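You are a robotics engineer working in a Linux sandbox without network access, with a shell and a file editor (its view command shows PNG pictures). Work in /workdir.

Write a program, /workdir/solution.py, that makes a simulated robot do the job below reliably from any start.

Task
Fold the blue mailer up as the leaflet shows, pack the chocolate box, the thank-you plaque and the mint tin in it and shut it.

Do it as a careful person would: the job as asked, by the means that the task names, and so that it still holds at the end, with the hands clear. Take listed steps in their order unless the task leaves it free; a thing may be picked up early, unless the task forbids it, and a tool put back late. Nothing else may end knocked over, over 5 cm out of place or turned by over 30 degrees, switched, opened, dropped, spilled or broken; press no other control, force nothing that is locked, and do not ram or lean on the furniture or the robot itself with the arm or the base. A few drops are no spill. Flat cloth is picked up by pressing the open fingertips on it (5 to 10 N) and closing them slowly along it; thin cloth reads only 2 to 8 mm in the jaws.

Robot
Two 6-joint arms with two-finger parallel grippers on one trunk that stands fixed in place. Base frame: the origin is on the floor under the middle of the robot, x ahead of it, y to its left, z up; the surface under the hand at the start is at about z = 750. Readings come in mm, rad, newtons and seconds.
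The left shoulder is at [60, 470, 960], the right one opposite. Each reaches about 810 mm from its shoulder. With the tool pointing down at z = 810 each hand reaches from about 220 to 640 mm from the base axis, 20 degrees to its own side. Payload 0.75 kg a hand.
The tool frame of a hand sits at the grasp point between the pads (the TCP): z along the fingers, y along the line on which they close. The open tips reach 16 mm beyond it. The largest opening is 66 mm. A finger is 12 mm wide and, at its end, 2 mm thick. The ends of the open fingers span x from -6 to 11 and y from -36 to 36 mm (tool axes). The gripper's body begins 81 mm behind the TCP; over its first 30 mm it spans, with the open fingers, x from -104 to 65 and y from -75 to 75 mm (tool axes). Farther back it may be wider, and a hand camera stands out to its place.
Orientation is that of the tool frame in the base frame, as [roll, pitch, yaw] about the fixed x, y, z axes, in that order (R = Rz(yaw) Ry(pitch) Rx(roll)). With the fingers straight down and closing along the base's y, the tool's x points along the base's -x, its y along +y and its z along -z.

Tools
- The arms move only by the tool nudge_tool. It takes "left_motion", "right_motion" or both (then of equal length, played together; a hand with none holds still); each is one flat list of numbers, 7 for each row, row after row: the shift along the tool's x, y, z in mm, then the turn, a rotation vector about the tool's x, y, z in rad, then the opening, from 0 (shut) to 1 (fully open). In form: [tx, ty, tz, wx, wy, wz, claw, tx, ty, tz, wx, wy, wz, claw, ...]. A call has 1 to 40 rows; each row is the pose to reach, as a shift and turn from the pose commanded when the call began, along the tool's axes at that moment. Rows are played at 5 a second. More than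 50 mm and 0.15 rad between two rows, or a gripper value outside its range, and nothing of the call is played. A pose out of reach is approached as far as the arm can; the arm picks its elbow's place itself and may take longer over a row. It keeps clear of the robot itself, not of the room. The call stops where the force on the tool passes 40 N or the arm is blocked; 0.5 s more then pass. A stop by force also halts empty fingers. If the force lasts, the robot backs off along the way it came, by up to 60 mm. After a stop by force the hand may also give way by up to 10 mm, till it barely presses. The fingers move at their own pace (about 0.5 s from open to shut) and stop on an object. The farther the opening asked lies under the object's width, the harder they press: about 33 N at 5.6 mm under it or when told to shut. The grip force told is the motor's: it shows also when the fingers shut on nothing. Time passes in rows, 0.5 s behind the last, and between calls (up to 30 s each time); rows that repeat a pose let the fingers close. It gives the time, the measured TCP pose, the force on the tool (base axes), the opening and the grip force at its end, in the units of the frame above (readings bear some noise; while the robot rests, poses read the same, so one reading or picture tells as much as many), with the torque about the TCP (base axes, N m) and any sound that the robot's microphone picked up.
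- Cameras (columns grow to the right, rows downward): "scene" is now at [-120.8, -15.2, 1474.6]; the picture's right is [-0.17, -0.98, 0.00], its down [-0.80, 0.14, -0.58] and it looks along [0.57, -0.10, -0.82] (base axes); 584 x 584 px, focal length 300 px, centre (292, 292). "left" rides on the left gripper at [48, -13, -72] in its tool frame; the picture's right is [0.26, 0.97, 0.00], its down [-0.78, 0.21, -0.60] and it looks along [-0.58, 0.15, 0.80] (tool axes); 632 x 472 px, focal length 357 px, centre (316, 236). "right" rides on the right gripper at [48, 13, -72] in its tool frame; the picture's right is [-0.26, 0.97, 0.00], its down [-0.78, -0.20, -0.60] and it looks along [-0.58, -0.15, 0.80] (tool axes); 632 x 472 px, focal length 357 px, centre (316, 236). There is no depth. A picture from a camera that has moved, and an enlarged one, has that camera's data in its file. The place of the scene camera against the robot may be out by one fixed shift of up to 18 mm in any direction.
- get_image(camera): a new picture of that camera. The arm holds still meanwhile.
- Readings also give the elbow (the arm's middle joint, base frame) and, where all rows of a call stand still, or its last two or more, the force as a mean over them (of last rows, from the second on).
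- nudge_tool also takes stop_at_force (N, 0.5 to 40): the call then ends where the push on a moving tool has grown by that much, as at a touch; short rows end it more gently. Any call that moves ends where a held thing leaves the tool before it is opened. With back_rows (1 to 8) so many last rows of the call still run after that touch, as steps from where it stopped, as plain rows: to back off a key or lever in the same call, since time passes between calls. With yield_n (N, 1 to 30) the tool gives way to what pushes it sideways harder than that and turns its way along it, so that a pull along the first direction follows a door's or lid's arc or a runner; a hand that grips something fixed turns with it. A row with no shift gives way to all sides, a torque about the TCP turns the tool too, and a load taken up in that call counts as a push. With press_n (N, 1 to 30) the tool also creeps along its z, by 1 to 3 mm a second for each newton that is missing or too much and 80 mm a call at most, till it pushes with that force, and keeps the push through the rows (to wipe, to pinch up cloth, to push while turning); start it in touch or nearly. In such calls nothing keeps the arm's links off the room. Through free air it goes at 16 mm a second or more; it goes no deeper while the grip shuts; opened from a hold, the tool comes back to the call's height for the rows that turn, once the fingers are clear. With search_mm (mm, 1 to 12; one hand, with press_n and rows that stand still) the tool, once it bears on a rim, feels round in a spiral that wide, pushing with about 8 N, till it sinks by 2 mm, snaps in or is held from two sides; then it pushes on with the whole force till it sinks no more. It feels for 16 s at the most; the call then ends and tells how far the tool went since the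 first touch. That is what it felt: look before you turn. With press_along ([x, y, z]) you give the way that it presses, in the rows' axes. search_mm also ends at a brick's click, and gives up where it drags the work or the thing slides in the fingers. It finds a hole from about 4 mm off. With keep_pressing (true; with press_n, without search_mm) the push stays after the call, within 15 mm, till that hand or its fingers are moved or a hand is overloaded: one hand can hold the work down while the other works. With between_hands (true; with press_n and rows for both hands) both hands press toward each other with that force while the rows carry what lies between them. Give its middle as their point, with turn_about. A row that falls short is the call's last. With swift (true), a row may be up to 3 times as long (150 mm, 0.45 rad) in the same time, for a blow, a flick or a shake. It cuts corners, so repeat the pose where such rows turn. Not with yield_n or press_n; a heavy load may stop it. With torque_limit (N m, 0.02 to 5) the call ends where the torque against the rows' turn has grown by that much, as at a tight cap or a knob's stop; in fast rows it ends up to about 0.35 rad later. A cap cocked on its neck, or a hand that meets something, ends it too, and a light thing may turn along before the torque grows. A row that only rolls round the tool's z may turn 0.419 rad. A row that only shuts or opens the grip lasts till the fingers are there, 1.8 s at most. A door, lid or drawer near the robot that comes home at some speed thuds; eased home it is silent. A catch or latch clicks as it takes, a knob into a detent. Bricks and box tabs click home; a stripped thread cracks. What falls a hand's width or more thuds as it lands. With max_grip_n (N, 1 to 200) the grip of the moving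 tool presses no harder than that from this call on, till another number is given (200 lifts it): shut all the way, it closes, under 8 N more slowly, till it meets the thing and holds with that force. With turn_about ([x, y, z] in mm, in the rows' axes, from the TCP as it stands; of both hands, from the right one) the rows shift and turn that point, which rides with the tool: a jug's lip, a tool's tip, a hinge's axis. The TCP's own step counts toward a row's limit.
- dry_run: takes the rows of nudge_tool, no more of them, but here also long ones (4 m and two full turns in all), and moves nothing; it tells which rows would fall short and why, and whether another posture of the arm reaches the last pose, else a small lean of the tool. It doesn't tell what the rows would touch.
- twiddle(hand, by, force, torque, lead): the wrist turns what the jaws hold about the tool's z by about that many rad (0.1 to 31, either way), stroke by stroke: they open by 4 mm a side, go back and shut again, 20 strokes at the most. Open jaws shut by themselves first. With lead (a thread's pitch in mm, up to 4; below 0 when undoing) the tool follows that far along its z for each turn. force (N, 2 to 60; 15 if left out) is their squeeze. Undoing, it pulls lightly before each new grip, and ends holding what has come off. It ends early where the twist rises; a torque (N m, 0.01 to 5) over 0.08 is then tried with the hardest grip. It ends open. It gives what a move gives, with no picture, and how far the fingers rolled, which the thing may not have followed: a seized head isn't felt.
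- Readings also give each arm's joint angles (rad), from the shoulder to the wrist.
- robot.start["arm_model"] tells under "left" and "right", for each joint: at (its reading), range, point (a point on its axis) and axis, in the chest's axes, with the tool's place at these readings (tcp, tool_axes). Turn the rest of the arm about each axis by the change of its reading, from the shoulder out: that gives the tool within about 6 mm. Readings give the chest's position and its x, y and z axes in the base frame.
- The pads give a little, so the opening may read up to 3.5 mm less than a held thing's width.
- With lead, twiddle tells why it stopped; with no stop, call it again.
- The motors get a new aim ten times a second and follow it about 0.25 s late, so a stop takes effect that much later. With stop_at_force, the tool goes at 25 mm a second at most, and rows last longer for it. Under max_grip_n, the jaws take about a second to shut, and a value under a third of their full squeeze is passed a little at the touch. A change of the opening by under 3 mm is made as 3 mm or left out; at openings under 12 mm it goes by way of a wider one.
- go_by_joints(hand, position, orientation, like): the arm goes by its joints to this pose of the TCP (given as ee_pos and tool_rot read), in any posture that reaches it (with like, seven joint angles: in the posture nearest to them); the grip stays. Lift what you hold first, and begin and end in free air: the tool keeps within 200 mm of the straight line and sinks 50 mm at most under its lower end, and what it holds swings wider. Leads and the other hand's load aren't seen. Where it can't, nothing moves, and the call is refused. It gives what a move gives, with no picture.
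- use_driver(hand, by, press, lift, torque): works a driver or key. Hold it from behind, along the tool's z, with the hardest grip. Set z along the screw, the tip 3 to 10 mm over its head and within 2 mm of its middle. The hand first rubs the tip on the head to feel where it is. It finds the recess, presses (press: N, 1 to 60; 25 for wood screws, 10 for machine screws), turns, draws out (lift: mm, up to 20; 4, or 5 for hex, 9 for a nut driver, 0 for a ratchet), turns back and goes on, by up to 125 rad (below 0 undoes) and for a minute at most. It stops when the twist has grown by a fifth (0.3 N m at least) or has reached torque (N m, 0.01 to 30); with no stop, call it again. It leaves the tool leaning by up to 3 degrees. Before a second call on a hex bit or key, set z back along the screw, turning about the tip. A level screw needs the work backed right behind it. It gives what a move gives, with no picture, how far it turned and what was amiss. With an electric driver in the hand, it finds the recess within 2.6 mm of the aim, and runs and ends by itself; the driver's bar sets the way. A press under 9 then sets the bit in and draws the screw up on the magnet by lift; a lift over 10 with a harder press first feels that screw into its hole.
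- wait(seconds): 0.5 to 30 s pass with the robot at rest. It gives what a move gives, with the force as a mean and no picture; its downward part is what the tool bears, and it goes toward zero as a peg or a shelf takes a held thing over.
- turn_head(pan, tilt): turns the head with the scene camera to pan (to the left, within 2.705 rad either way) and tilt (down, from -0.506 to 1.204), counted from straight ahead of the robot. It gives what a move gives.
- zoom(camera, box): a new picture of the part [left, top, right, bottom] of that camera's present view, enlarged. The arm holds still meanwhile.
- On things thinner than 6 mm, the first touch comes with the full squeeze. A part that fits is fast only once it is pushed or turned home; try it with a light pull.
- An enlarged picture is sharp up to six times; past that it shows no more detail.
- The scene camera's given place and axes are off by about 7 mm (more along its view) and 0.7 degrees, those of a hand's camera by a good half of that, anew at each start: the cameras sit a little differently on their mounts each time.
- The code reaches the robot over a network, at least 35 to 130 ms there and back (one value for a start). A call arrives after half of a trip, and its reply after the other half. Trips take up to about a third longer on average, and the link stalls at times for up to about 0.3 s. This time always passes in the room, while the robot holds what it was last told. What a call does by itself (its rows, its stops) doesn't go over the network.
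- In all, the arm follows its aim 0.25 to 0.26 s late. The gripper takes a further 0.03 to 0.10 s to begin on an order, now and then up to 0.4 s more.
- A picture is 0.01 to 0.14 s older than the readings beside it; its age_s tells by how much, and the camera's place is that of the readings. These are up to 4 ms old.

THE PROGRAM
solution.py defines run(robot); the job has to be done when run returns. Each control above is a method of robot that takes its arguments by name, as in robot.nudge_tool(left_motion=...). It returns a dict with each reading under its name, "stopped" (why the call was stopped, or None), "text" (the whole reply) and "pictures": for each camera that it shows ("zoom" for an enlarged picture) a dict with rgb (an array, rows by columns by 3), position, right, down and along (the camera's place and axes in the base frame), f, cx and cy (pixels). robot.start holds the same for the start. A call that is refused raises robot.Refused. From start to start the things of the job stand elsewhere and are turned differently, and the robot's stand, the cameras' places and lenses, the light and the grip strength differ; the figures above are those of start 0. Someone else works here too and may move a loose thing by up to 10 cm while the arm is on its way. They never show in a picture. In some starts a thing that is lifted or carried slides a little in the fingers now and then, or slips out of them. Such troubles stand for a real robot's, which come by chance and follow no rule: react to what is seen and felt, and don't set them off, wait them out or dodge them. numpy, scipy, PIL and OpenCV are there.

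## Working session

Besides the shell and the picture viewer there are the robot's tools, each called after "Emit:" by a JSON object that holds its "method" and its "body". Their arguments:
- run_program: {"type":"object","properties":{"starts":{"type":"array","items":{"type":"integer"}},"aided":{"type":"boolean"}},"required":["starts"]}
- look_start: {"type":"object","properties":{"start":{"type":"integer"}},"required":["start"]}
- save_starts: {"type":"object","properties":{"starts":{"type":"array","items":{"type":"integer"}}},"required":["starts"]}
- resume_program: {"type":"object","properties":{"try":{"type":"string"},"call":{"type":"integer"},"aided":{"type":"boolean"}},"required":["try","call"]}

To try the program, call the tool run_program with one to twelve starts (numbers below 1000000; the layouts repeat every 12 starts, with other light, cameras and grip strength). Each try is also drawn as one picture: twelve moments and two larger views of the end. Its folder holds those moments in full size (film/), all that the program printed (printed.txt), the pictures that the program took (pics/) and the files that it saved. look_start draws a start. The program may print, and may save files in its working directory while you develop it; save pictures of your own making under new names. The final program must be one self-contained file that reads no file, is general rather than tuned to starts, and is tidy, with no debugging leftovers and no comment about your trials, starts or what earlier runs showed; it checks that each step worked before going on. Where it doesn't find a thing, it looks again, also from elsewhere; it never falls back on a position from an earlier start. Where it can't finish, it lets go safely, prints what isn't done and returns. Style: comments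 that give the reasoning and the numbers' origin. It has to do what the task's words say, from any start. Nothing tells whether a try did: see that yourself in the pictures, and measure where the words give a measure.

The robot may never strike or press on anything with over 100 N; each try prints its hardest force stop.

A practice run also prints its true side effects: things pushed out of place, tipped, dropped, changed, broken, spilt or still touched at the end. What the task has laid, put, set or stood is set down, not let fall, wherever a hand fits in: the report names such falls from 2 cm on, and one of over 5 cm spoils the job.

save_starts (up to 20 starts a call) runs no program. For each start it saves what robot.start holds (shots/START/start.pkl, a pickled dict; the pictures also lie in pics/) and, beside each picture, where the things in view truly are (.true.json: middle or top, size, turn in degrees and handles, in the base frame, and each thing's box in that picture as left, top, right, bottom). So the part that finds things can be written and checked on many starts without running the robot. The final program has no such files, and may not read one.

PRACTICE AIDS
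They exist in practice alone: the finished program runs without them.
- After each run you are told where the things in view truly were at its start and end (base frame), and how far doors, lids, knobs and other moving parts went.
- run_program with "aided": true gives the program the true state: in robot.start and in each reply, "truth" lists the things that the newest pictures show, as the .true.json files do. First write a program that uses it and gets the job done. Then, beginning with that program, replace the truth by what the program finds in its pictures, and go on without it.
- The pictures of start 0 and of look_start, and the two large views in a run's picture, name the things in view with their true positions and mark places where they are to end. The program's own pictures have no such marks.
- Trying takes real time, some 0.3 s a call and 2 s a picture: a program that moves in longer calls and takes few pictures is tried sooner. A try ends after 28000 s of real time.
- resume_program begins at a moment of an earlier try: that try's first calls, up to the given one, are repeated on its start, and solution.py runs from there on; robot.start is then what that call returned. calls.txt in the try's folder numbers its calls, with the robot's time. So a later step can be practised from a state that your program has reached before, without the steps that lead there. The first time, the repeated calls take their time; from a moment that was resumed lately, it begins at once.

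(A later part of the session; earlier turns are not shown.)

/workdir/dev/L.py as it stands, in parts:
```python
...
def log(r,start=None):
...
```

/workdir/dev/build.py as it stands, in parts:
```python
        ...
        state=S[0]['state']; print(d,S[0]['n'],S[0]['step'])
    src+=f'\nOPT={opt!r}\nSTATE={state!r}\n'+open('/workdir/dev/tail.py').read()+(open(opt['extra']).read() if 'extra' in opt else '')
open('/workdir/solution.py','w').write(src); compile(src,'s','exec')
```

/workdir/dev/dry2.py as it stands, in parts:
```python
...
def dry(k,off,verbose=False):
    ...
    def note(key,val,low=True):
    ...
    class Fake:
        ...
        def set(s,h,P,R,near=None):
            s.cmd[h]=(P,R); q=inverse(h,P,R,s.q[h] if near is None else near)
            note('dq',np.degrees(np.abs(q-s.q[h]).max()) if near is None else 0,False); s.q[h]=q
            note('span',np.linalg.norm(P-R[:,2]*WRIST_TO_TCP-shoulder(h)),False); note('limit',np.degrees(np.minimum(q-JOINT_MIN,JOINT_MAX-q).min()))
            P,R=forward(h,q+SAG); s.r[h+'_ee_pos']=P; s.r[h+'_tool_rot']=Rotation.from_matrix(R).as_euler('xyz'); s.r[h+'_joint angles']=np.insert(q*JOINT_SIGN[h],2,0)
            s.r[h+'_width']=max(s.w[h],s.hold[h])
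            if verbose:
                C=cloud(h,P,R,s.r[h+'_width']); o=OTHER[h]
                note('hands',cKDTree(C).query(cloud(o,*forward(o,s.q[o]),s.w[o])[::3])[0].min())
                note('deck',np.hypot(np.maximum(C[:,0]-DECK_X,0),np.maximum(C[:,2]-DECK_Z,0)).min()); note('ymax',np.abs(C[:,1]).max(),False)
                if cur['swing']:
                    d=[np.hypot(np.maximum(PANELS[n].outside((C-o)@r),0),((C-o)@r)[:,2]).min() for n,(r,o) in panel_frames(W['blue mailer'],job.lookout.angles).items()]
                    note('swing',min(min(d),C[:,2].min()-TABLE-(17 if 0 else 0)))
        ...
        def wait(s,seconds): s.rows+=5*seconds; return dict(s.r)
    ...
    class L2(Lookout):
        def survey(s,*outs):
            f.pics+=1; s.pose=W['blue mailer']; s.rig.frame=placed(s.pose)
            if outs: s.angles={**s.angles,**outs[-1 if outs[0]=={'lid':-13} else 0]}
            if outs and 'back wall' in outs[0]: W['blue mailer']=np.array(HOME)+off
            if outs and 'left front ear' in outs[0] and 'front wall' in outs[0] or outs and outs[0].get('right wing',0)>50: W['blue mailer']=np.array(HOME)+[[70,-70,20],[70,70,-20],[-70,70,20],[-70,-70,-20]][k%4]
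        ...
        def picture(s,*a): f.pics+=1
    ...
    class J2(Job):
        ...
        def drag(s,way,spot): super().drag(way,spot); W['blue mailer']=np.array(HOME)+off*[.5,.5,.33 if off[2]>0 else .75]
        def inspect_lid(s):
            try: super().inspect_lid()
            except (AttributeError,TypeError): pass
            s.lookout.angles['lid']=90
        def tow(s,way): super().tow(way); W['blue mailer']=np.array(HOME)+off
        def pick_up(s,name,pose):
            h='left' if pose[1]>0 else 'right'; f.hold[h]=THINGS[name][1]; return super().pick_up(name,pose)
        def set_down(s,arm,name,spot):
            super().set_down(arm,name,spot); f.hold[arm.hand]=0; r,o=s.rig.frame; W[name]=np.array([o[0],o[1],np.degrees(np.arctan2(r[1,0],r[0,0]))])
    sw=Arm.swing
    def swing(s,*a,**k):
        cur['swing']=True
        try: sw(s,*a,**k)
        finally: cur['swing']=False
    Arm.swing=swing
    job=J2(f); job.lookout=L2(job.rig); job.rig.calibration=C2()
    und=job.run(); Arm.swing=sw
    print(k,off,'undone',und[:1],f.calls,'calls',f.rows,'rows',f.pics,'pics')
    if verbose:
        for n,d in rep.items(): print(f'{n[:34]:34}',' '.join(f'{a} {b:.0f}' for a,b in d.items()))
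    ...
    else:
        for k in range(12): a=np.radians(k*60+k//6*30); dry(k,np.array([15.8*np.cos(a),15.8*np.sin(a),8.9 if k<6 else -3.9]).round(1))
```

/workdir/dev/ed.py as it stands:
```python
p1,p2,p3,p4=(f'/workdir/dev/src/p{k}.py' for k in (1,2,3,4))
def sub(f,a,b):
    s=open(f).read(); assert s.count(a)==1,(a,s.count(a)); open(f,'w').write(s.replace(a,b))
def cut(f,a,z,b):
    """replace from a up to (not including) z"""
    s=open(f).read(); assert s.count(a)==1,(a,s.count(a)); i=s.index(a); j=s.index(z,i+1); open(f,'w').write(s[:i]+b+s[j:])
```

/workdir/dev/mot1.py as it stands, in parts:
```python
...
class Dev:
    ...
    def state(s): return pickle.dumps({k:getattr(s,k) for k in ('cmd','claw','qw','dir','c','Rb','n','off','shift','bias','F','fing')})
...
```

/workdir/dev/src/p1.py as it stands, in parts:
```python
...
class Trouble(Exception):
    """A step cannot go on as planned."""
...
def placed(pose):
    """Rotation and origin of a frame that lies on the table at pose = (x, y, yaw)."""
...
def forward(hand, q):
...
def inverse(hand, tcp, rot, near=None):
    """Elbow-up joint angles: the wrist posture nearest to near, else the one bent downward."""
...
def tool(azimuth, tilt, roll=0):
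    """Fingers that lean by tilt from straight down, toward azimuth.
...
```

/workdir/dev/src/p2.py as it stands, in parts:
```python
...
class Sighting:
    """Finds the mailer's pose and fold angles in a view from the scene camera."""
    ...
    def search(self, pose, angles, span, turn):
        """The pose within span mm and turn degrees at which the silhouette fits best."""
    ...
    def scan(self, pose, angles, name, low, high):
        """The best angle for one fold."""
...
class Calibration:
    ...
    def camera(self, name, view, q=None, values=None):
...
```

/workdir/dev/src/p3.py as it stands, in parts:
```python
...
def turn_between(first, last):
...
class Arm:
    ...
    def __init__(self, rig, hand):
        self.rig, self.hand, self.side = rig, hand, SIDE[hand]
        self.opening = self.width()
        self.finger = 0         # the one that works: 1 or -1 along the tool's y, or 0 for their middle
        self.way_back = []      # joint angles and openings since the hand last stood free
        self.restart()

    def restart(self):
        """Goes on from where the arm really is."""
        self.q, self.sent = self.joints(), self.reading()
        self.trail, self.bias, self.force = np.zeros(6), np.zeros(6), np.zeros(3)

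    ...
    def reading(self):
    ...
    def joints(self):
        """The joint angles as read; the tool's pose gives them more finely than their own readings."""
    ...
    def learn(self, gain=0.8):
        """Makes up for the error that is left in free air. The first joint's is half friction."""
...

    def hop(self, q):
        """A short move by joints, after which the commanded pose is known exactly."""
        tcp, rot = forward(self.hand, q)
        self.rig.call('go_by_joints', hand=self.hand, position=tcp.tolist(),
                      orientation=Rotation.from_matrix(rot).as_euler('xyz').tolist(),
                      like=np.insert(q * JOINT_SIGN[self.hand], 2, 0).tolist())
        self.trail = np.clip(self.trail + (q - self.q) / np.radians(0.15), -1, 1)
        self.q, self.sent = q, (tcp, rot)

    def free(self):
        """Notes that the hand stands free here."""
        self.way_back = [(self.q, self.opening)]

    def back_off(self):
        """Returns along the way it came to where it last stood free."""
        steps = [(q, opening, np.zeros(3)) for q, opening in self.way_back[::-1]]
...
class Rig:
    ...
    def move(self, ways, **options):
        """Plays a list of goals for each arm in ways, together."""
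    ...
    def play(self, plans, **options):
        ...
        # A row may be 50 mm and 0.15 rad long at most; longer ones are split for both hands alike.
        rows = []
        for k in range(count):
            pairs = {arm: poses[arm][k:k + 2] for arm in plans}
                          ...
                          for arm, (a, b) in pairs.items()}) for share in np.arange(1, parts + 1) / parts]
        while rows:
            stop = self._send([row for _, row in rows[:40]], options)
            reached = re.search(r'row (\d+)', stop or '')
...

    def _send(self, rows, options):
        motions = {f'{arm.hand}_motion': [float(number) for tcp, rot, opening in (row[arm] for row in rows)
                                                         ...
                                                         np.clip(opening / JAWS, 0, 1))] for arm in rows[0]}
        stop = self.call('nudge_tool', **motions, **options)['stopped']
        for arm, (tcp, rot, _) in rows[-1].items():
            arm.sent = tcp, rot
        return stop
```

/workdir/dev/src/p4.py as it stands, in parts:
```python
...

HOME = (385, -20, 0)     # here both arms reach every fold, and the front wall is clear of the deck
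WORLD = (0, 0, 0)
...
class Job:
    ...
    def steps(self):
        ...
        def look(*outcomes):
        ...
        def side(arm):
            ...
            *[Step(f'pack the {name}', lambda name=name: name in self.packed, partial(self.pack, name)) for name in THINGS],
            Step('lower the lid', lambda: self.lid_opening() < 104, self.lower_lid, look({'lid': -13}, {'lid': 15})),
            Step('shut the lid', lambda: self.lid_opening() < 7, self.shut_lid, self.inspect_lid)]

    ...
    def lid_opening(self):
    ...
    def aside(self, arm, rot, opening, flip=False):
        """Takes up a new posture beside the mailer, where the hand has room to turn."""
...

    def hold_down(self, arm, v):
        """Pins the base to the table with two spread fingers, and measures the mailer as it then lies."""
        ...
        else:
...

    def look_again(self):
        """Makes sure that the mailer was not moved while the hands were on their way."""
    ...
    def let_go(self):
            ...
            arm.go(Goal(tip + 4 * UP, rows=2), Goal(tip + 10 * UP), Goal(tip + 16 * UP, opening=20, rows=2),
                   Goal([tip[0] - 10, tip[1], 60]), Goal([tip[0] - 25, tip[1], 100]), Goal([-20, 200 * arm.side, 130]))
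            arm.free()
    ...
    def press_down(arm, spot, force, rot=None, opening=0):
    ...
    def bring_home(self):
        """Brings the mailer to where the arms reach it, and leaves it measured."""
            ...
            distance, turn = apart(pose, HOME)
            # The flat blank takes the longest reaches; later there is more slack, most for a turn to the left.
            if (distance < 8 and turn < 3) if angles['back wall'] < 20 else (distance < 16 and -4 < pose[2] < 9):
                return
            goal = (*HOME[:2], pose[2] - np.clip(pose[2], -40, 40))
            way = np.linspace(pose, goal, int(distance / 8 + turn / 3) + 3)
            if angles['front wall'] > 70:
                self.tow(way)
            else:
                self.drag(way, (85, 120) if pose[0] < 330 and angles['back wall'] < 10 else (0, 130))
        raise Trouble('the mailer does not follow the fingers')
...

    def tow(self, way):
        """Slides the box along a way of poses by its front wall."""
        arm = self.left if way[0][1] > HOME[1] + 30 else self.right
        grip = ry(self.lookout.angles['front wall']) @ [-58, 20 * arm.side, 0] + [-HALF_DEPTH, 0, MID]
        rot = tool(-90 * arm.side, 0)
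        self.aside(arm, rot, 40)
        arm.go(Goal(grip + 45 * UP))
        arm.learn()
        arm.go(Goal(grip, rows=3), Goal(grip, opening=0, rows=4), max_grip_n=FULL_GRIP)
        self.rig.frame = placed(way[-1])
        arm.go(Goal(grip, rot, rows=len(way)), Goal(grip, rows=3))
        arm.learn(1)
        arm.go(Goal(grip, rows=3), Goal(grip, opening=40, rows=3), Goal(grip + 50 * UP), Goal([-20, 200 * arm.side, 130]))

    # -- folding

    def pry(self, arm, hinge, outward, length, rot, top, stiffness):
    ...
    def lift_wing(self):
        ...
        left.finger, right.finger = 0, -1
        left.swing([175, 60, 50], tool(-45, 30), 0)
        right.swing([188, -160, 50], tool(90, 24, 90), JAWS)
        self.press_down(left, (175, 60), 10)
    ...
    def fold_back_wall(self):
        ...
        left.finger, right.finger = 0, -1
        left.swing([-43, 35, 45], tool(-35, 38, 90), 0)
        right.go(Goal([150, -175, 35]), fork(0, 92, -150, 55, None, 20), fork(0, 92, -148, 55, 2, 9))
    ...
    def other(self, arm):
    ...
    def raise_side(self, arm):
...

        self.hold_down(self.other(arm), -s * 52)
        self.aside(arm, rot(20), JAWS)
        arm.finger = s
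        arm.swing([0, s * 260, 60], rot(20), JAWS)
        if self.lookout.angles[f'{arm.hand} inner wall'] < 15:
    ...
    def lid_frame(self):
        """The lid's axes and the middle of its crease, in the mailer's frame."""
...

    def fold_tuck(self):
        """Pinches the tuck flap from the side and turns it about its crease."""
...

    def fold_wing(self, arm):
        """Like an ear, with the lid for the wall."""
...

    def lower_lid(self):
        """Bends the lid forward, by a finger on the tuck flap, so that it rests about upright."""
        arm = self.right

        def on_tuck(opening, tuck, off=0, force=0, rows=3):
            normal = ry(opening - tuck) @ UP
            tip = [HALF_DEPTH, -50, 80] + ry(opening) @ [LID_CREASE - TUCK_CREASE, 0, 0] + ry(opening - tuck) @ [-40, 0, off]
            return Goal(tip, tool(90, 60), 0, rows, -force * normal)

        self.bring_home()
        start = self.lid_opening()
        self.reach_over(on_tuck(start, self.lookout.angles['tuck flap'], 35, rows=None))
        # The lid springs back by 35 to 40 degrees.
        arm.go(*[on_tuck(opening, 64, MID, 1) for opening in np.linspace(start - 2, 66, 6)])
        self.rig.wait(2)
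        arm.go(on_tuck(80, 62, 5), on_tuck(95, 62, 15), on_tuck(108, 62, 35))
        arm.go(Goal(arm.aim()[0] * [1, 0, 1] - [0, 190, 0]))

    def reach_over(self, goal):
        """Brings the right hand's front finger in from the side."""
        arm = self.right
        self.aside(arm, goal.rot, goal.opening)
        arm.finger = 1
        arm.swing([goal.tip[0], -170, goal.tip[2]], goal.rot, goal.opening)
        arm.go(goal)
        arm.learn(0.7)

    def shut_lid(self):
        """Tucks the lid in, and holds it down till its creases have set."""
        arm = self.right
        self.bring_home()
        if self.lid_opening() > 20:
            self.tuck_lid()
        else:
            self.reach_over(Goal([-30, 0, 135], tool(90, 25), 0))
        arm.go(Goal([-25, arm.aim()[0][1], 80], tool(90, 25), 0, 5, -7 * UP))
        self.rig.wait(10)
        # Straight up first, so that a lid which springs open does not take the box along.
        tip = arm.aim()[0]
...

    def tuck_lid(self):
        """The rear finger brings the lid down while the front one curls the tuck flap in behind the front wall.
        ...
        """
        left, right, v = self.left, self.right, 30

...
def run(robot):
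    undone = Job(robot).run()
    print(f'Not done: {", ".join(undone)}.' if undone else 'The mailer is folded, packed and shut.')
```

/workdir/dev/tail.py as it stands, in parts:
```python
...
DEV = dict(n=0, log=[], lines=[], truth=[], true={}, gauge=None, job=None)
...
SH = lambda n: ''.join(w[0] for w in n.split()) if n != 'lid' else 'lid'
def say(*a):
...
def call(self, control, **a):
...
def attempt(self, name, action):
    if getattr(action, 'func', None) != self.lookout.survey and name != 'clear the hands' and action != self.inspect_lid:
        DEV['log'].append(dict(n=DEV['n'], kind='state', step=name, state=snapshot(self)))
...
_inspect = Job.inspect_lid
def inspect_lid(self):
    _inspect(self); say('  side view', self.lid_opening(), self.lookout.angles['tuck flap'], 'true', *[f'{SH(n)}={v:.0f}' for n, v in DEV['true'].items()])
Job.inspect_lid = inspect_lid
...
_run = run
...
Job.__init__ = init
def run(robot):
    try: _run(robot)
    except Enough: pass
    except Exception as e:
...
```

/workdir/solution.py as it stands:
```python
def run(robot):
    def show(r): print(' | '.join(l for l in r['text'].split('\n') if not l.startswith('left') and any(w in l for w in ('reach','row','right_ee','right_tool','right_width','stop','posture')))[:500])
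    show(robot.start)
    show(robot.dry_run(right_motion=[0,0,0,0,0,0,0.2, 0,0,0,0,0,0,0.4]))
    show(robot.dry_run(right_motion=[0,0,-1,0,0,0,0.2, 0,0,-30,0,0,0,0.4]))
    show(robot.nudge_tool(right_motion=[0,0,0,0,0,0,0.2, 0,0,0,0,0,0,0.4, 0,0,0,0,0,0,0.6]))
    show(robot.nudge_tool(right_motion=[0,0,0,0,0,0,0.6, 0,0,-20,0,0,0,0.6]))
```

```bash
cd /workdir && python3 - <<'E'
exec(open('dev/ed.py').read())
# --- rows that fall short
cut(p3,"    def hop(self, q):","    def free(self):",'''    def hop(self, q):
        """A short move by joints."""
        self.trail = np.clip(self.trail + (q - self.q) / np.radians(0.15), -1, 1)
        self.q = q
        self.reset_command(*forward(self.hand, q))

    def reset_command(self, tcp, rot):
        """Rows count from the commanded pose, which no reading tells. After this it is known exactly."""
        self.sent, q = self.reading(), inverse(self.hand, tcp, rot, self.joints())
        self.rig.call('go_by_joints', hand=self.hand, position=tcp.tolist(),
                      orientation=Rotation.from_matrix(rot).as_euler('xyz').tolist(),
                      like=np.insert(q * JOINT_SIGN[self.hand], 2, 0).tolist())
        self.sent = tcp, rot

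''')
cut(p3,"        while rows:\n            stop = self._send","    def _send(",'''        done = shortfalls = 0
        try:
            while done < len(rows):
                before = {arm: arm.sent for arm in plans}
                reply = self._send([row for _, row in rows[done:done + 40]], options)
                stop, short = reply['stopped'], next((reply[key] for key in reply if 'out of reach' in key), None)
                last = re.search(r'row (\\d+)', stop or short or '')
                played = int(last[1]) - 1 if last else min(40, len(rows) - done)
                done += played
                if stop:     # every stop makes the present pose the commanded one, for both hands
                    for arm in self.arms:
                        arm.sent = arm.reading()
                    # Card that slides out between the fingers is reported as lost, but that is meant to happen.
                    if 'held thing left' not in stop:
                        raise Trouble(stop)
                    rows = [(k, {**held, **row}) for k, row in rows]
                elif short:     # the call has ended somewhere in this row, which is left out
                    for arm in plans:
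                        arm.reset_command(*(rows[done - 1][1][arm][:2] if played else before[arm]))
                    done, shortfalls = done + 1, shortfalls + 1
                    if shortfalls > 2:
                        raise Trouble(short)
        except Trouble:
            count = max(0, rows[min(done, len(rows) - 1)][0] - 2)
            for arm in self.arms:
                arm.restart()
            raise
        finally:
            for arm, plan in plans.items():
                arm.way_back += [step[:2] for step in plan[:count]]

''')
sub(p3,"""        stop = self.call('nudge_tool', **motions, **options)['stopped']
        for arm, (tcp, rot, _) in rows[-1].items():
            arm.sent = tcp, rot
        return stop""","""        reply = self.call('nudge_tool', **motions, **options)
        for arm, (tcp, rot, _) in rows[-1].items():
            arm.sent = tcp, rot
        return reply""")
sub(p3,'''        """Goes on from where the arm really is."""
        self.q, self.sent = self.joints(), self.reading()
''','''        """Goes on from where the arm really is."""
        self.q = self.joints()
''')
sub(p3,"""        self.restart()

    def restart""","""        self.sent = self.reading()     # the commanded pose
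        self.restart()

    def restart""")
# --- home, holders, tow
sub(p4,"HOME = (385, -20, 0) ","HOME = (393, -20, 0) ")
sub(p4,"left.swing([-43, 35, 45], tool(-35, 38, 90), 0)","left.swing([-43, 35, 45], tool(-12, 39, 90), 0)")
cut(p4,"            # The flat blank takes the longest","                return\n            goal",'''            # The flat blank takes the longest reaches; later there is more slack, most for a turn to the left.
            if angles['back wall'] < 20:
                near = distance < 7 and turn < 3
            elif len(self.packed) < len(THINGS):
                near = distance < 14 and pose[0] > HOME[0] - 8 and -4 < pose[2] < 9
            else:
                near = distance < 30 and turn < 10
            if near:
''')
cut(p4,"    def hold_down(self, arm, v):","    def look_again",'''    def hold_down(self, arm, v, crosswise=False):
        """Pins the base to the table with two spread fingers, and measures the mailer as it then lies.

        Crosswise the gripper's body stays clear of the lid's flaps; else it leaves the side walls free.
        """
        rot, u = (tool(0, 0, 180), -15) if crosswise else (tool(-90 * arm.side, 0, 180), 0)
        if self.holder is arm and turn_between(arm.aim()[1], rot) < 0.3:
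            if abs(arm.aim()[0][1] - v) < 15:
                return
            arm.go(Goal(arm.aim()[0] + 15 * UP, rows=3))
        else:
            self.bring_home()
            self.aside(arm, rot, 20)
            arm.go(Goal([-25, v, 105]))
            self.look_again()
            arm.go(Goal([u - 8, v, 60], rot))     # narrow, and clear of the lid
        self.holder = arm
        self.press_down(arm, (u, v), 18, rot, 56)
        self.lookout.survey()

''')
sub(p4,"""Goal([tip[0] - 10, tip[1], 60]), Goal([tip[0] - 25, tip[1], 100]), Goal([-20, 200 * arm.side, 130]))""",
"""Goal([tip[0] - 8, tip[1], 60]), Goal([-25, tip[1], 100]), Goal([-30, 200 * arm.side, 130]))""")
sub(p4,"""        self.hold_down(self.other(arm), -s * 52)
        lid, crease = self.lid_frame()

        def at(inside""","""        self.hold_down(self.other(arm), -s * 10, crosswise=True)
        lid, crease = self.lid_frame()

        def at(inside""")
cut(p4,"    def tow(self, way):","    # -- folding",'''    def tow(self, way):
        """Slides the box along a way of poses by its front wall. The hand leans away from the lid."""
        arm = self.left if way[0][1] > HOME[1] + 30 else self.right
        grip = ry(self.lookout.angles['front wall']) @ [-58, 30 * arm.side, 0] + [-HALF_DEPTH, 0, MID]
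        rot = tool(-90 * arm.side, 35)
        self.aside(arm, rot, 36)
        arm.go(Goal([grip[0], 150 * arm.side, 115]), Goal(grip + 40 * UP))
        arm.learn()
        arm.go(Goal(grip, rows=3), Goal(grip, opening=0, rows=4), max_grip_n=FULL_GRIP)
        self.rig.frame = placed(way[-1])
        arm.go(Goal(grip, rot, rows=len(way)), Goal(grip, rows=3))
        arm.learn(1)
        arm.go(Goal(grip, rows=3), Goal(grip, opening=36, rows=3), Goal(grip + 45 * UP),
               Goal([grip[0], 150 * arm.side, 115]), Goal([-20, 200 * arm.side, 130]))

''')
# --- tuck flap and lid by a pinch
cut(p4,"    def fold_tuck(self):","    def fold_wing",'''    def lead_tuck(self, jaws, bent, rest, push=0):
        """Pinches the tuck flap from the side, bends it and the lid, holds them, and lets them back to rest.

        bent and rest are the lid's opening and the flap's angle; push is a force toward the lid's crease.
        """
        arm, crease = self.left, self.lid_frame()[1]
        start = self.lid_opening(), max(0, self.lookout.angles['tuck flap'])

        def at(state, v, opening, rows=None, force=0):
            lid = ry(state[0] - 180)
            tip = crease + lid @ ([TUCK_CREASE - LID_CREASE, v, 0] + ry(-state[1]) @ [40, 0, 0])
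            return Goal(tip, lid @ ry(-state[1]) @ tool(-90, 90, -90), opening, rows, -force * lid[:, 0])

        if arm.q[4] > 0:
            self.aside(arm, tool(-90, 67), jaws, flip=True)
        arm.finger = 0
        arm.swing(*at(start, 200, jaws)[:3], flip=True)
        arm.go(at(start, 110, jaws))
        arm.learn(0.5)
        arm.go(at(start, 66, jaws), at(start, 66, 0, 5), max_grip_n=FULL_GRIP)
        arm.go(*[at(state, 66, 0, 3, force) for *state, force in np.linspace((*start, 0), (*bent, push), 8)[1:]])
        self.rig.wait(4)
        arm.go(*[at(state, 66, 0, 3, force) for *state, force in np.linspace((*bent, push), (*rest, 0), 4)[1:]],
               at(rest, 66, 33, 3), at(rest, 190, 33))

    def fold_tuck(self):
        self.hold_down(self.right, -52)
        self.lead_tuck(JAWS, (self.lid_opening(), 112), (self.lid_opening(), 64))     # the crease's limit is 114

''')
cut(p4,"    def lower_lid(self):","    def tuck_lid(self):",'''    def lower_lid(self):
        """Bends the lid forward so that it rests about upright.

        A push would tip the light box over, but the bent flap turns the lid with hardly any force.
        """
        self.bring_home()
        self.inspect_lid()
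        self.lead_tuck(40, (46, 94), (84, 64), 2.5)

    @staticmethod
    def astride(u, z, lean, opening, push=0, down=0, tilt=25, rows=6):
        """A goal for the right hand over the lid; lean raises its front finger."""
        return Goal([u, 30, z], ry(lean) @ tool(90, tilt), opening, rows, (push, 0, -down))

    def reach_over(self, goal, finger):
        """Brings a finger of the right hand in from the side."""
        arm = self.right
        self.aside(arm, goal.rot, goal.opening)
        arm.finger = finger
        arm.swing([goal.tip[0], -170, goal.tip[2]], goal.rot, goal.opening)
        arm.go(goal)
        arm.learn(0.7)

    def shut_lid(self):
        """Tucks the lid in, and holds it down till its creases have set."""
        arm, ajar = self.right, self.lid_opening() < 20
        if ajar:
            self.reach_over(self.astride(-10, 135, 8, 62, rows=None), -1)
        else:
            self.bring_home()
            self.tuck_lid()
        arm.go(self.astride(-18, 80, 8, 62, 0, 7))
        self.rig.wait(10)
        # Straight up first, so that a lid which springs open does not take the box along.
        tip = arm.aim()[0]
        arm.go(Goal([*tip[:2], 110], rows=4), Goal([*tip[:2], 210]), Goal([0, -200, 190]))

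''')
cut(p4,"        left, right, v = self.left, self.right, 30","def run(robot):",'''        left, right, astride = self.left, self.right, self.astride

        def backstop(u, v, force=0, rows=None, z=40):
            return Goal([u, v, z], tool(max(-114, -111 - self.lookout.pose[2]), 67), 0, rows, (-force, 0, 0))

        if left.q[4] > 0:
            self.aside(left, tool(-90, 67), 0, flip=True)
        left.finger = 0
        left.swing(*backstop(80, 170, z=60)[:3], flip=True)
        self.reach_over(astride(68, 226, 0, 10, tilt=45, rows=None), 1)
        right.go(astride(18, 203, -4, 33, 0, 0.6, 40), astride(-22, 180, 4, 59, -0.3, 1, 30))
        left.go(backstop(80, 130), backstop(72, 34))
        left.learn()
        left.go(backstop(60, 34, 0, 3))
        # The flap's edge clears the front wall only if it is bent by over 108 degrees while the lid is still
        # 36 degrees open. This way was fitted to a spring model of both creases, to do that in spite of 7 mm of error.
        way = ((-58, 152, 5, 61, -0.6, 1.8), (-45, 128, -5, 63, 2, 2.4), (-31, 117, -20, 51, 4.4, 3.7),
               (-37, 99, -22, 39, 3.5, 5.9), (-48, 97, -8, 40, 1.7, 4.9))
        self.rig.move({right: [astride(*place) for place in way],
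                       left: [backstop(60, 34, force, 6) for force in (0, 0.7, 3.4, 3.1, 0.9)]}, max_grip_n=15)
        right.finger = -1     # the front finger lets the flap go, or the lid's corner would wedge in the jaws
        self.rig.move({right: [astride(-5, 97, 2, 58, 0, 3, rows=4), astride(-12, 82, 8, 62, 0, 5, rows=4)],
                       left: [backstop(60, 34, 0, 3)]}, max_grip_n=FULL_GRIP)
        left.go(backstop(73, 40), backstop(85, 170), backstop(85, 190, z=110))
        left.free()

    def inspect_lid(self, *outcomes):
        """The scene camera sees the lid's angle poorly, and half open like shut, so a hand looks from the side."""
        arm, lookout = self.right, self.lookout
        self.aside(arm, tool(90, 40), JAWS)
        self.rig.wait(4)     # a lid that will not stay has risen by now
        lookout.survey(*outcomes)
        arm.go(Goal([0, -215, 140], tool(90, 45)))
        view = lookout.picture(arm.hand)
        view.eye, view.axes = self.rig.calibration.camera(arm.hand, view, arm.joints())
        sighting = Sighting(view, lookout.pose)
        angles = max(({**lookout.angles, 'lid': lid, 'tuck flap': tuck} for lid in range(90, -55, -3) for tuck in (50, 65, 90)),
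                     key=partial(sighting.score, lookout.pose))
        for name, doubt in (('tuck flap', 15), ('lid', 3), ('tuck flap', 3)):
            angles[name] = sighting.scan(lookout.pose, angles, name, angles[name] - doubt, angles[name] + doubt)
        lookout.angles = angles


''')
sub(p4,"""lambda: self.lid_opening() < 104, self.lower_lid, look({'lid': -13}, {'lid': 15})),
            Step('shut the lid', lambda: self.lid_opening() < 7, self.shut_lid, self.inspect_lid)]""",
"""lambda: self.lid_opening() < 102, self.lower_lid, partial(self.inspect_lid, {'lid': 5})),
            Step('shut the lid', lambda: self.lid_opening() < 7, self.shut_lid,
                 partial(self.inspect_lid, {'lid': 91, 'tuck flap': 88}, {'lid': 45, 'tuck flap': 55}))]""")
sub(p4,"""    print(f'Not done: {", ".join(undone)}.' if undone""","""    print(f'Not done: {", ".join(undone)}.' if undone""")
t='/workdir/dev/tail.py'
sub(t,"if getattr(action, 'func', None) != self.lookout.survey and name != 'clear the hands' and action != self.inspect_lid:","if getattr(action, 'func', None) not in (self.lookout.survey, self.inspect_lid) and name != 'clear the hands':")
sub(t,"""def inspect_lid(self):
    _inspect(self); say('  side view', self.lid_opening(), self.lookout.angles['tuck flap'], 'true', *[f'{SH(n)}={v:.0f}' for n, v in DEV['true'].items()])""",
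"""def inspect_lid(self, *a):
    _inspect(self, *a); say('  side view', *[f"{SH(n)}={self.lookout.angles[n]:.0f}/{DEV['true'].get(n, 0):.0f}" for n in ('lid', 'tuck flap')], *[f'{SH(n)}={v:.0f}' for n, v in DEV['true'].items() if abs(v - 90) > 4 and n not in ('lid', 'tuck flap')])""")
sub(t,"    try: _run(robot)\n","    try: undone = Job(robot).run(); say('NOT DONE: ' + undone[0] if undone else 'DONE'); print(DEV['lines'][-1])\n")
d='/workdir/dev/dry2.py'
cut(d,"        def inspect_lid(s):","        def tow(",'''        def inspect_lid(s,*a):
            try: super().inspect_lid(*a)
            except (AttributeError,TypeError): pass
''')
sub(d,"outs[-1 if outs[0]=={'lid':-13} else 0]","outs[0]")
E
python3 dev/dry2.py 3 0 0 0 | cut -c1-110; python3 dev/dry2.py
```

```text
3 [0. 0. 0.] undone [] 367 calls 3585.0 rows 110 pics
calibrate                          dq 7 span 596 limit 14 hands 131 deck 79 ymax 506 swing 62
move the chocolate box out of the  dq 5 span 436 limit 40 hands 693 deck 196 ymax 587 swing 115
move the thank-you plaque out of t dq 6 span 361 limit 38 hands 570 deck 76 ymax 587 swing 114
move the mint tin out of the way   dq 4 span 495 limit 31 hands 675 deck 196 ymax 587 swing 115
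lift the right wing                dq 12 span 586 limit 9 hands 62 deck 68 ymax 496 swing 39
stand up the back wall             dq 10 span 536 limit 15 hands 73 deck 34 ymax 478 swing 30
stand up the front wall            dq 9 span 538 limit 23 hands 24 deck 23 ymax 462 swing 9
fold in the left front ear         dq 22 span 552 limit 15 hands 54 deck 31 ymax 432 swing 62
fold in the left back ear          dq 8 span 486 limit 17 hands 39 deck 74 ymax 385
fold in the right front ear        dq 12 span 583 limit 6 hands 50 deck 37 ymax 445 swing 25
fold in the right back ear         dq 8 span 473 limit 18 hands 39 deck 74 ymax 425
raise the right side               dq 14 span 583 limit 9 hands 60 deck 136 ymax 472 swing 39
roll in the right side             dq 15 span 469 limit 33 hands 31 deck 147 ymax 442
click the right side home          dq 9 span 358 limit 36 hands 64 deck 141 ymax 442
raise the left side                dq 15 span 550 limit 17 hands 59 deck 135 ymax 434 swing 52
roll in the left side              dq 16 span 501 limit 28 hands 24 deck 148 ymax 403
click the left side home           dq 9 span 381 limit 33 hands 61 deck 141 ymax 403
fold in the tuck flap              dq 6 span 521 limit 21 hands 101 deck 146 ymax 413 swing 38
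fold in the left wing              dq 8 span 548 limit 17 hands 62 deck 93 ymax 442 swing 40
fold in the right wing             dq 12 span 580 limit 8 hands 60 deck 93 ymax 482 swing 38
pack the chocolate box             dq 22 span 590 limit 10 hands 149 deck 31 ymax 586 swing 0
pack the thank-you plaque          dq 9 span 574 limit 16 hands 342 deck 76 ymax 587 swing 99
pack the mint tin                  dq 9 span 574 limit 17 hands 342 deck 132 ymax 587 swing 99
lower the lid                      dq 10 span 482 limit 22 hands 283 deck 84 ymax 518 swing 96
shut the lid                       dq 9 span 556 limit 6 hands 48 deck 130 ymax 519 swing 37
lift the right wing: the mailer does not follow the fingers
fold in the left front ear: the mailer does not follow the fingers
fold in the left back ear: the mailer does not follow the fingers
fold in the right front ear: the mailer does not follow the fingers
fold in the right back ear: the mailer does not follow the fingers
raise the right side: the mailer does not follow the fingers
roll in the right side: the mailer does not follow the fingers
click the right side home: the mailer does not follow the fingers
click the right side home: the mailer does not follow the fingers
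click the right side home: the mailer does not follow the fingers
click the right side home: the mailer does not follow the fingers
0 [15.8  0.   8.9] undone ['click the right side home'] 388 calls 3626 rows 105 pics
lift the right wing: the mailer does not follow the fingers
fold in the left front ear: the mailer does not follow the fingers
fold in the left back ear: the mailer does not follow the fingers
fold in the right front ear: the mailer does not follow the fingers
fold in the right back ear: the mailer does not follow the fingers
raise the right side: the mailer does not follow the fingers
roll in the right side: the mailer does not follow the fingers
click the right side home: the mailer does not follow the fingers
click the right side home: the mailer does not follow the fingers
click the right side home: the mailer does not follow the fingers
click the right side home: the mailer does not follow the fingers
1 [ 7.9 13.7  8.9] undone ['click the right side home'] 390 calls 3705 rows 105 pics
lift the right wing: the mailer does not follow the fingers
fold in the left front ear: the mailer does not follow the fingers
fold in the left back ear: the mailer does not follow the fingers
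fold in the right front ear: the mailer does not follow the fingers
fold in the right back ear: the mailer does not follow the fingers
raise the right side: the mailer does not follow the fingers
roll in the right side: the mailer does not follow the fingers
click the right side home: the mailer does not follow the fingers
click the right side home: the mailer does not follow the fingers
click the right side home: the mailer does not follow the fingers
click the right side home: the mailer does not follow the fingers
2 [-7.9 13.7  8.9] undone ['click the right side home'] 391 calls 3639 rows 105 pics
lift the right wing: the mailer does not follow the fingers
fold in the left front ear: the mailer does not follow the fingers
fold in the left back ear: the mailer does not follow the fingers
fold in the right front ear: the mailer does not follow the fingers
fold in the right back ear: the mailer does not follow the fingers
raise the right side: the mailer does not follow the fingers
roll in the right side: the mailer does not follow the fingers
click the right side home: the mailer does not follow the fingers
click the right side home: the mailer does not follow the fingers
click the right side home: the mailer does not follow the fingers
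click the right side home: the mailer does not follow the fingers
3 [-15.8   0.    8.9] undone ['click the right side home'] 388 calls 3603 rows 105 pics
lift the right wing: the mailer does not follow the fingers
fold in the left front ear: the mailer does not follow the fingers
fold in the left back ear: the mailer does not follow the fingers
fold in the right front ear: the mailer does not follow the fingers
fold in the right back ear: the mailer does not follow the fingers
raise the right side: the mailer does not follow the fingers
roll in the right side: the mailer does not follow the fingers
click the right side home: the mailer does not follow the fingers
click the right side home: the mailer does not follow the fingers
click the right side home: the mailer does not follow the fingers
click the right side home: the mailer does not follow the fingers
4 [ -7.9 -13.7   8.9] undone ['click the right side home'] 388 calls 3587 rows 105 pics
lift the right wing: the mailer does not follow the fingers
fold in the left front ear: the mailer does not follow the fingers
fold in the left back ear: the mailer does not follow the fingers
fold in the right front ear: the mailer does not follow the fingers
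fold in the right back ear: the mailer does not follow the fingers
raise the right side: the mailer does not follow the fingers
roll in the right side: the mailer does not follow the fingers
click the right side home: the mailer does not follow the fingers
click the right side home: the mailer does not follow the fingers
click the right side home: the mailer does not follow the fingers
click the right side home: the mailer does not follow the fingers
5 [  7.9 -13.7   8.9] undone ['click the right side home'] 389 calls 3686 rows 105 pics
lift the right wing: the mailer does not follow the fingers
fold in the left front ear: the mailer does not follow the fingers
fold in the left back ear: the mailer does not follow the fingers
fold in the right front ear: the mailer does not follow the fingers
fold in the right back ear: the mailer does not follow the fingers
raise the right side: the mailer does not follow the fingers
roll in the right side: the mailer does not follow the fingers
click the right side home: the mailer does not follow the fingers
click the right side home: the mailer does not follow the fingers
click the right side home: the mailer does not follow the fingers
click the right side home: the mailer does not follow the fingers
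6 [13.7  7.9 -3.9] undone ['click the right side home'] 389 calls 3590 rows 105 pics
lift the right wing: the mailer does not follow the fingers
fold in the left front ear: the mailer does not follow the fingers
fold in the left back ear: the mailer does not follow the fingers
fold in the right front ear: the mailer does not follow the fingers
fold in the right back ear: the mailer does not follow the fingers
raise the right side: the mailer does not follow the fingers
roll in the right side: the mailer does not follow the fingers
click the right side home: the mailer does not follow the fingers
click the right side home: the mailer does not follow the fingers
click the right side home: the mailer does not follow the fingers
click the right side home: the mailer does not follow the fingers
7 [ 0.  15.8 -3.9] undone ['click the right side home'] 388 calls 3516 rows 105 pics
lift the right wing: the mailer does not follow the fingers
fold in the left front ear: the mailer does not follow the fingers
fold in the left back ear: the mailer does not follow the fingers
fold in the right front ear: the mailer does not follow the fingers
fold in the right back ear: the mailer does not follow the fingers
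raise the right side: the mailer does not follow the fingers
roll in the right side: the mailer does not follow the fingers
click the right side home: the mailer does not follow the fingers
click the right side home: the mailer does not follow the fingers
click the right side home: the mailer does not follow the fingers
click the right side home: the mailer does not follow the fingers
8 [-13.7   7.9  -3.9] undone ['click the right side home'] 389 calls 3502 rows 105 pics
lift the right wing: the mailer does not follow the fingers
fold in the left front ear: the mailer does not follow the fingers
fold in the left back ear: the mailer does not follow the fingers
fold in the right front ear: the mailer does not follow the fingers
fold in the right back ear: the mailer does not follow the fingers
raise the right side: the mailer does not follow the fingers
roll in the right side: the mailer does not follow the fingers
click the right side home: the mailer does not follow the fingers
click the right side home: the mailer does not follow the fingers
click the right side home: the mailer does not follow the fingers
click the right side home: the mailer does not follow the fingers
9 [-13.7  -7.9  -3.9] undone ['click the right side home'] 389 calls 3581 rows 105 pics
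lift the right wing: the mailer does not follow the fingers
fold in the left front ear: the mailer does not follow the fingers
fold in the left back ear: the mailer does not follow the fingers
fold in the right front ear: the mailer does not follow the fingers
fold in the right back ear: the mailer does not follow the fingers
raise the right side: the mailer does not follow the fingers
roll in the right side: the mailer does not follow the fingers
click the right side home: the mailer does not follow the fingers
click the right side home: the mailer does not follow the fingers
click the right side home: the mailer does not follow the fingers
click the right side home: the mailer does not follow the fingers
10 [ -0.  -15.8  -3.9] undone ['click the right side home'] 390 calls 3596 rows 105 pics
lift the right wing: the mailer does not follow the fingers
fold in the left front ear: the mailer does not follow the fingers
fold in the left back ear: the mailer does not follow the fingers
fold in the right front ear: the mailer does not follow the fingers
fold in the right back ear: the mailer does not follow the fingers
raise the right side: the mailer does not follow the fingers
roll in the right side: the mailer does not follow the fingers
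click the right side home: the mailer does not follow the fingers
click the right side home: the mailer does not follow the fingers
click the right side home: the mailer does not follow the fingers
click the right side home: the mailer does not follow the fingers
11 [13.7 -7.9 -3.9] undone ['click the right side home'] 386 calls 3491 rows 105 pics
```

```bash
cd /workdir && python3 - <<'E'
exec(open('dev/ed.py').read())
sub(p4,'''front wall. The hand leans away from the lid."""''','''front wall. The hand leans away from a lowered lid."""''')
sub(p4,"rot = tool(-90 * arm.side, 35)\n        self.aside(arm, rot, 36)","rot = tool(-90 * arm.side, 0 if self.lid_opening() > 102 else 50)\n        self.aside(arm, rot, 36)")
sub(p4,"@ [-58, 30 * arm.side, 0]","@ [-58, 25 * arm.side, 0]")
d='/workdir/dev/dry2.py'
sub(d,"np.array([15.8*np.cos(a),15.8*np.sin(a),","np.array([max(-7.8,13.8*np.cos(a)),13.8*np.sin(a),")
sub(d,"note('span',","note('q5',abs(np.degrees(q[4]))); note('span',")
sub(d,"    und=job.run()","    import io,contextlib; o=io.StringIO()\n    with contextlib.redirect_stdout(o): und=job.run()\n    print(o.getvalue()[:150].replace('\\n','|'),end='')")
sub(d,"; Arm.swing=sw\n","\n    Arm.swing=sw\n")
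E
python3 dev/dry2.py 3 0 0 0 | cut -c1-110 | grep -E "left front|pack the cho|lid|wing  "; python3 dev/dry2.py
```

```text
lift the right wing                dq 12 q5 16 span 586 limit 9 hands 62 deck 68 ymax 496 swing 39
fold in the left front ear         dq 8 q5 11 span 552 limit 15 hands 54 deck 38 ymax 405 swing 62
fold in the left wing              dq 8 q5 59 span 548 limit 17 hands 62 deck 93 ymax 442 swing 40
fold in the right wing             dq 12 q5 11 span 580 limit 8 hands 60 deck 93 ymax 482 swing 38
pack the chocolate box             dq 13 q5 11 span 590 limit 10 hands 59 deck 43 ymax 586 swing 0
lower the lid                      dq 10 q5 11 span 482 limit 22 hands 283 deck 84 ymax 518 swing 96
shut the lid                       dq 9 q5 11 span 556 limit 6 hands 48 deck 130 ymax 519 swing 37
lift the right wing: the right arm would pass a joint limit|0 [13.8  0.   8.9] undone [] 366 calls 3552.0 rows 110 pics
lift the right wing: the right arm would pass a joint limit|1 [ 6.9 12.   8.9] undone [] 366 calls 3550.0 rows 110 pics
2 [-6.9 12.   8.9] undone [] 368 calls 3523.0 rows 110 pics
3 [-7.8  0.   8.9] undone [] 367 calls 3554.0 rows 110 pics
4 [ -6.9 -12.    8.9] undone [] 367 calls 3540.0 rows 110 pics
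5 [  6.9 -12.    8.9] undone [] 366 calls 3542.0 rows 110 pics
6 [12.   6.9 -3.9] undone [] 366 calls 3554.0 rows 110 pics
7 [ 0.  13.8 -3.9] undone [] 367 calls 3548.0 rows 110 pics
8 [-7.8  6.9 -3.9] undone [] 368 calls 3539.0 rows 110 pics
9 [-7.8 -6.9 -3.9] undone [] 366 calls 3541.0 rows 110 pics
10 [ -0.  -13.8  -3.9] undone [] 367 calls 3556.0 rows 110 pics
11 [12.  -6.9 -3.9] undone [] 365 calls 3525.0 rows 110 pics
```

```bash
cd /workdir && python3 - <<'E'
exec(open('dev/ed.py').read())
d='/workdir/dev/dry2.py'
sub(d,"note('limit',np.degrees(np.minimum(q-JOINT_MIN,JOINT_MAX-q).min()))","\n            for j,m in enumerate(np.degrees(np.minimum(q-JOINT_MIN,JOINT_MAX-q))):\n                if m<18: note(f'LIM{h[0]}{j+1}{\"+\" if q[j]>1 or j==2 and q[j]>1 else \"-\"}',m)")
E
python3 dev/dry2.py 3 0 0 0 | grep LIM | sed -E 's/(dq|q5|hands|deck|ymax|swing) [0-9]+ ?//g'; python3 - <<'E'
exec(open('/workdir/dev/L.py').read())
for r in ('70/0','70/1','70/4','70/5','62','58'):
    v=[e for e in log(r) if e['kind']=='survey'][-1]['values']; print(v[:9].round(1),v[15:24].round(1))
E
```

```text
calibrate                          span 596 LIMl2- 14 LIMr2- 14
lift the right wing                span 586 LIMl2- 13 LIMr2- 13 LIMl2+ 10 LIMr2+ 9
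stand up the back wall             span 536 LIMr2- 15 LIMr6- 17
fold in the left front ear         span 552 LIMr2- 15
fold in the left back ear          span 486 LIMl2- 17
fold in the right front ear        span 583 LIMr2- 17 LIMl2- 14 LIMl2+ 6
raise the right side               span 583 LIMl2+ 9 LIMl2- 14 
raise the left side                span 550 LIMl2- 17 
fold in the left wing              span 548 LIMr2- 17 LIMl2- 17 LIMl5- 18
fold in the right wing             span 580 LIMl2- 14 LIMl2+ 8 LIMr5- 15
pack the chocolate box             span 590 LIMl2+ 10 LIMl2- 13 LIMr5- 16
pack the thank-you plaque          span 574 LIMr2- 16
pack the mint tin                  span 574 LIMr2- 17
shut the lid                       span 556 LIMl2- 14 LIMl2+ 6
[ 0.   0.1  0.2  1.4  1.8 -1.7  0.6  0.3  0. ] [-0.2 -0.2 -0.1  1.7 -0.1 -0.7 -2.4  2.3 -1.2]
[-0.1  0.1 -0.2  1.2  1.2 -1.4 -0.7 -4.3 -1.5] [-0.3 -0.   0.3  0.7  0.1  0.2  0.2 -0.7  0.7]
[ 1.3 -0.2 -0.1 -4.5  0.2 -0.1  0.7  1.4  0.1] [-0.7 -0.2  0.2  2.6 -0.6  3.5 -1.4 -3.1 -0.8]
[ 0.   0.   0.1 -1.2 -1.5  3.5 -0.4  0.1 -0.4] [-0.4  0.2 -0.2 -0.4  1.2 -2.6  1.4  1.5 -1.2]
[-1.7  0.5 -0.4  5.8  0.7  1.  -0.8 -2.8 -1.2] [-0.   0.2 -0.4 -0.9  2.1 -2.8  1.1  5.9 -2. ]Traceback (most recent call last):
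  File "<stdin>", line 3, in <module>
IndexError: list index out of range
```

```bash
cd /workdir && python3 - <<'E'
exec(open('dev/ed.py').read())
sub(p4,"left.swing([175, 60, 50], tool(-45, 30), 0)","left.swing([175, 60, 50], tool(-40, 36), 0)")
sub(p4,"right.swing([188, -160, 50], tool(90, 24, 90), JAWS)","right.swing([188, -160, 50], ry(-4) @ tool(90, 24, 90), JAWS)")
E
python3 dev/dry2.py | grep -c "^[0-9].*undone \[\]"; python3 dev/build.py from=70/0:417
```

```text
12
/workdir/runs/070_start0 417 lower the lid
```

Emit:
{"method": "resume_program", "body": {"try": "070_start0", "call": 417, "aided": true}}

```text
start 0: the program ran to its end; ended at 981 s after 48 calls; force stops 0; side effects: none; picture: runs/072_start0/film.png
truly, at the start (base frame, mm): blue mailer middle [266.0, -38.0, 751.0], turned -91.0 degrees; chocolate box middle [468.0, 252.0, 758.0], turned -97.0 degrees; blue mailer inside top [270.0, -38.0, 753.0], turned -91.0 degrees; thank-you plaque middle [321.0, -409.0, 758.0], turned -100.0 degrees; mint tin middle [508.0, -266.0, 758.0], turned -116.0 degrees; blue mailer left back ear middle [360.0, 81.0, 751.0], turned to 0.0 degrees (shut 90.0, open 0.0); blue mailer left outer wall middle [268.0, 98.0, 751.0], turned to -0.0 degrees (shut 90.0, open 0.0); blue mailer back wall middle [360.0, -39.0, 751.0], turned to -0.0 degrees (shut 90.0, open 0.0); blue mailer left lid wing middle [454.0, 75.0, 751.0], turned to 0.0 degrees (shut 90.0, open 0.0); blue mailer left wall top middle [268.0, 139.0, 751.0], turned to 0.0 degrees (shut 90.0, open 0.0); blue mailer right lid wing middle [451.0, -155.0, 751.0], turned to 0.0 degrees (shut 90.0, open 0.0); blue mailer lid middle [453.0, -40.0, 751.0], turned to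 -0.0 degrees (shut 90.0, open 0.0); blue mailer right back ear middle [357.0, -159.0, 751.0], turned to 0.0 degrees (shut 90.0, open 0.0); blue mailer left inner wall middle [269.0, 179.0, 751.0], turned to 0.0 degrees (shut 90.0, open 0.0); blue mailer right inner wall middle [264.0, -255.0, 751.0], turned to 0.0 degrees (shut 90.0, open 0.0); blue mailer right wall top middle [264.0, -215.0, 751.0], turned to 0.0 degrees (shut 90.0, open 0.0)
truly, at the end (base frame, mm): blue mailer middle [404.0, -21.0, 751.0], turned -82.0 degrees; chocolate box middle [403.0, 6.0, 761.0], turned -83.0 degrees; blue mailer inside top [408.0, -20.0, 753.0], turned -82.0 degrees; blue mailer right wall top middle [417.0, -115.0, 827.0], turned to 86.8 degrees (shut 90.0, open 0.0); blue mailer right front ear middle [386.0, -119.0, 788.0], turned to 89.5 degrees (shut 90.0, open 0.0); blue mailer right outer wall middle [418.0, -118.0, 789.0], turned to 89.6 degrees (shut 90.0, open 0.0); blue mailer left wall top middle [391.0, 73.0, 827.0], turned to 88.6 degrees (shut 90.0, open 0.0); blue mailer right inner wall middle [417.0, -111.0, 790.0], turned to 92.6 degrees (shut 90.0, open 0.0); blue mailer right lid wing middle [418.0, -103.0, 797.0], turned to 98.6 degrees (shut 90.0, open 0.0); blue mailer right back ear middle [448.0, -111.0, 787.0], turned to 89.5 degrees (shut 90.0, open 0.0); blue mailer left outer wall middle [391.0, 77.0, 789.0], turned to 89.6 degrees (shut 90.0, open 0.0); blue mailer left front ear middle [360.0, 69.0, 788.0], turned to 89.5 degrees (shut 90.0, open 0.0); blue mailer left inner wall middle [392.0, 70.0, 790.0], turned to 90.9 degrees (shut 90.0, open 0.0); blue mailer left lid wing middle [395.0, 66.0, 796.0], turned to 89.3 degrees (shut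 90.0, open 0.0); blue mailer left back ear middle [422.0, 78.0, 787.0], turned to 89.5 degrees (shut 90.0, open 0.0); mailer leaflet middle [720.0, 376.0, 883.0], turned -78.0 degrees
truly, parts that move: blue mailer left back ear turns from 90 (shut) to 0 (open) degrees: 0 at the start, -60.8 to 172 on the way, 89.5 at the end; blue mailer left outer wall turns from 90 (shut) to 0 (open) degrees: -0 at the start, -0 to 90.3 on the way, 89.6 at the end; blue mailer back wall turns from 90 (shut) to 0 (open) degrees: -0 at the start, -0.1 to 156 on the way, 91 at the end; blue mailer left lid wing turns from 90 (shut) to 0 (open) degrees: 0 at the start, -6.5 to 172 on the way, 89.3 at the end; blue mailer left wall top turns from 90 (shut) to 0 (open) degrees: 0 at the start, -1.4 to 94.7 on the way, 88.6 at the end; blue mailer right lid wing turns from 90 (shut) to 0 (open) degrees: 0 at the start, -0.9 to 172 on the way, 98.6 at the end; blue mailer lid turns from 90 (shut) to 0 (open) degrees: -0 at the start, -53.2 to 91.4 on the way, 91.4 at the end; blue mailer right back ear turns from 90 (shut) to 0 (open) degrees: 0 at the start, -60.8 to 172 on the way, 89.5 at the end
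465 DONE
```

```bash
cd /workdir && cat runs/072_start0/dev.txt
```

```text
417 LOWER THE LID t=860
420   at [389.8 -19.4  -1.6] err [-0.6 -0.4 -0.1] 3 looks
423   at [389.8 -19.4  -1.6] err [-0.6 -0.5 -0.2] 
425   side view lid=-29/-29 tf=61/61 rw=99
438   at [402.8 -17.6  -1.7] err [-0.5 -1.1 -0.2] lid=15 
440   side view lid=16/-29 tf=56/61 rw=99
440 SHUT THE LID t=909
441   at [402.9 -17.6  -1.7] err [-0.5 -1.1 -0.2] 
459   at [400.7 -15.4   8.1] err [-1.6  0.1 -0.4] lid=54 tf=38 
461   side view lid=87/-29 tf=84/61 rw=99
465 DONE
```

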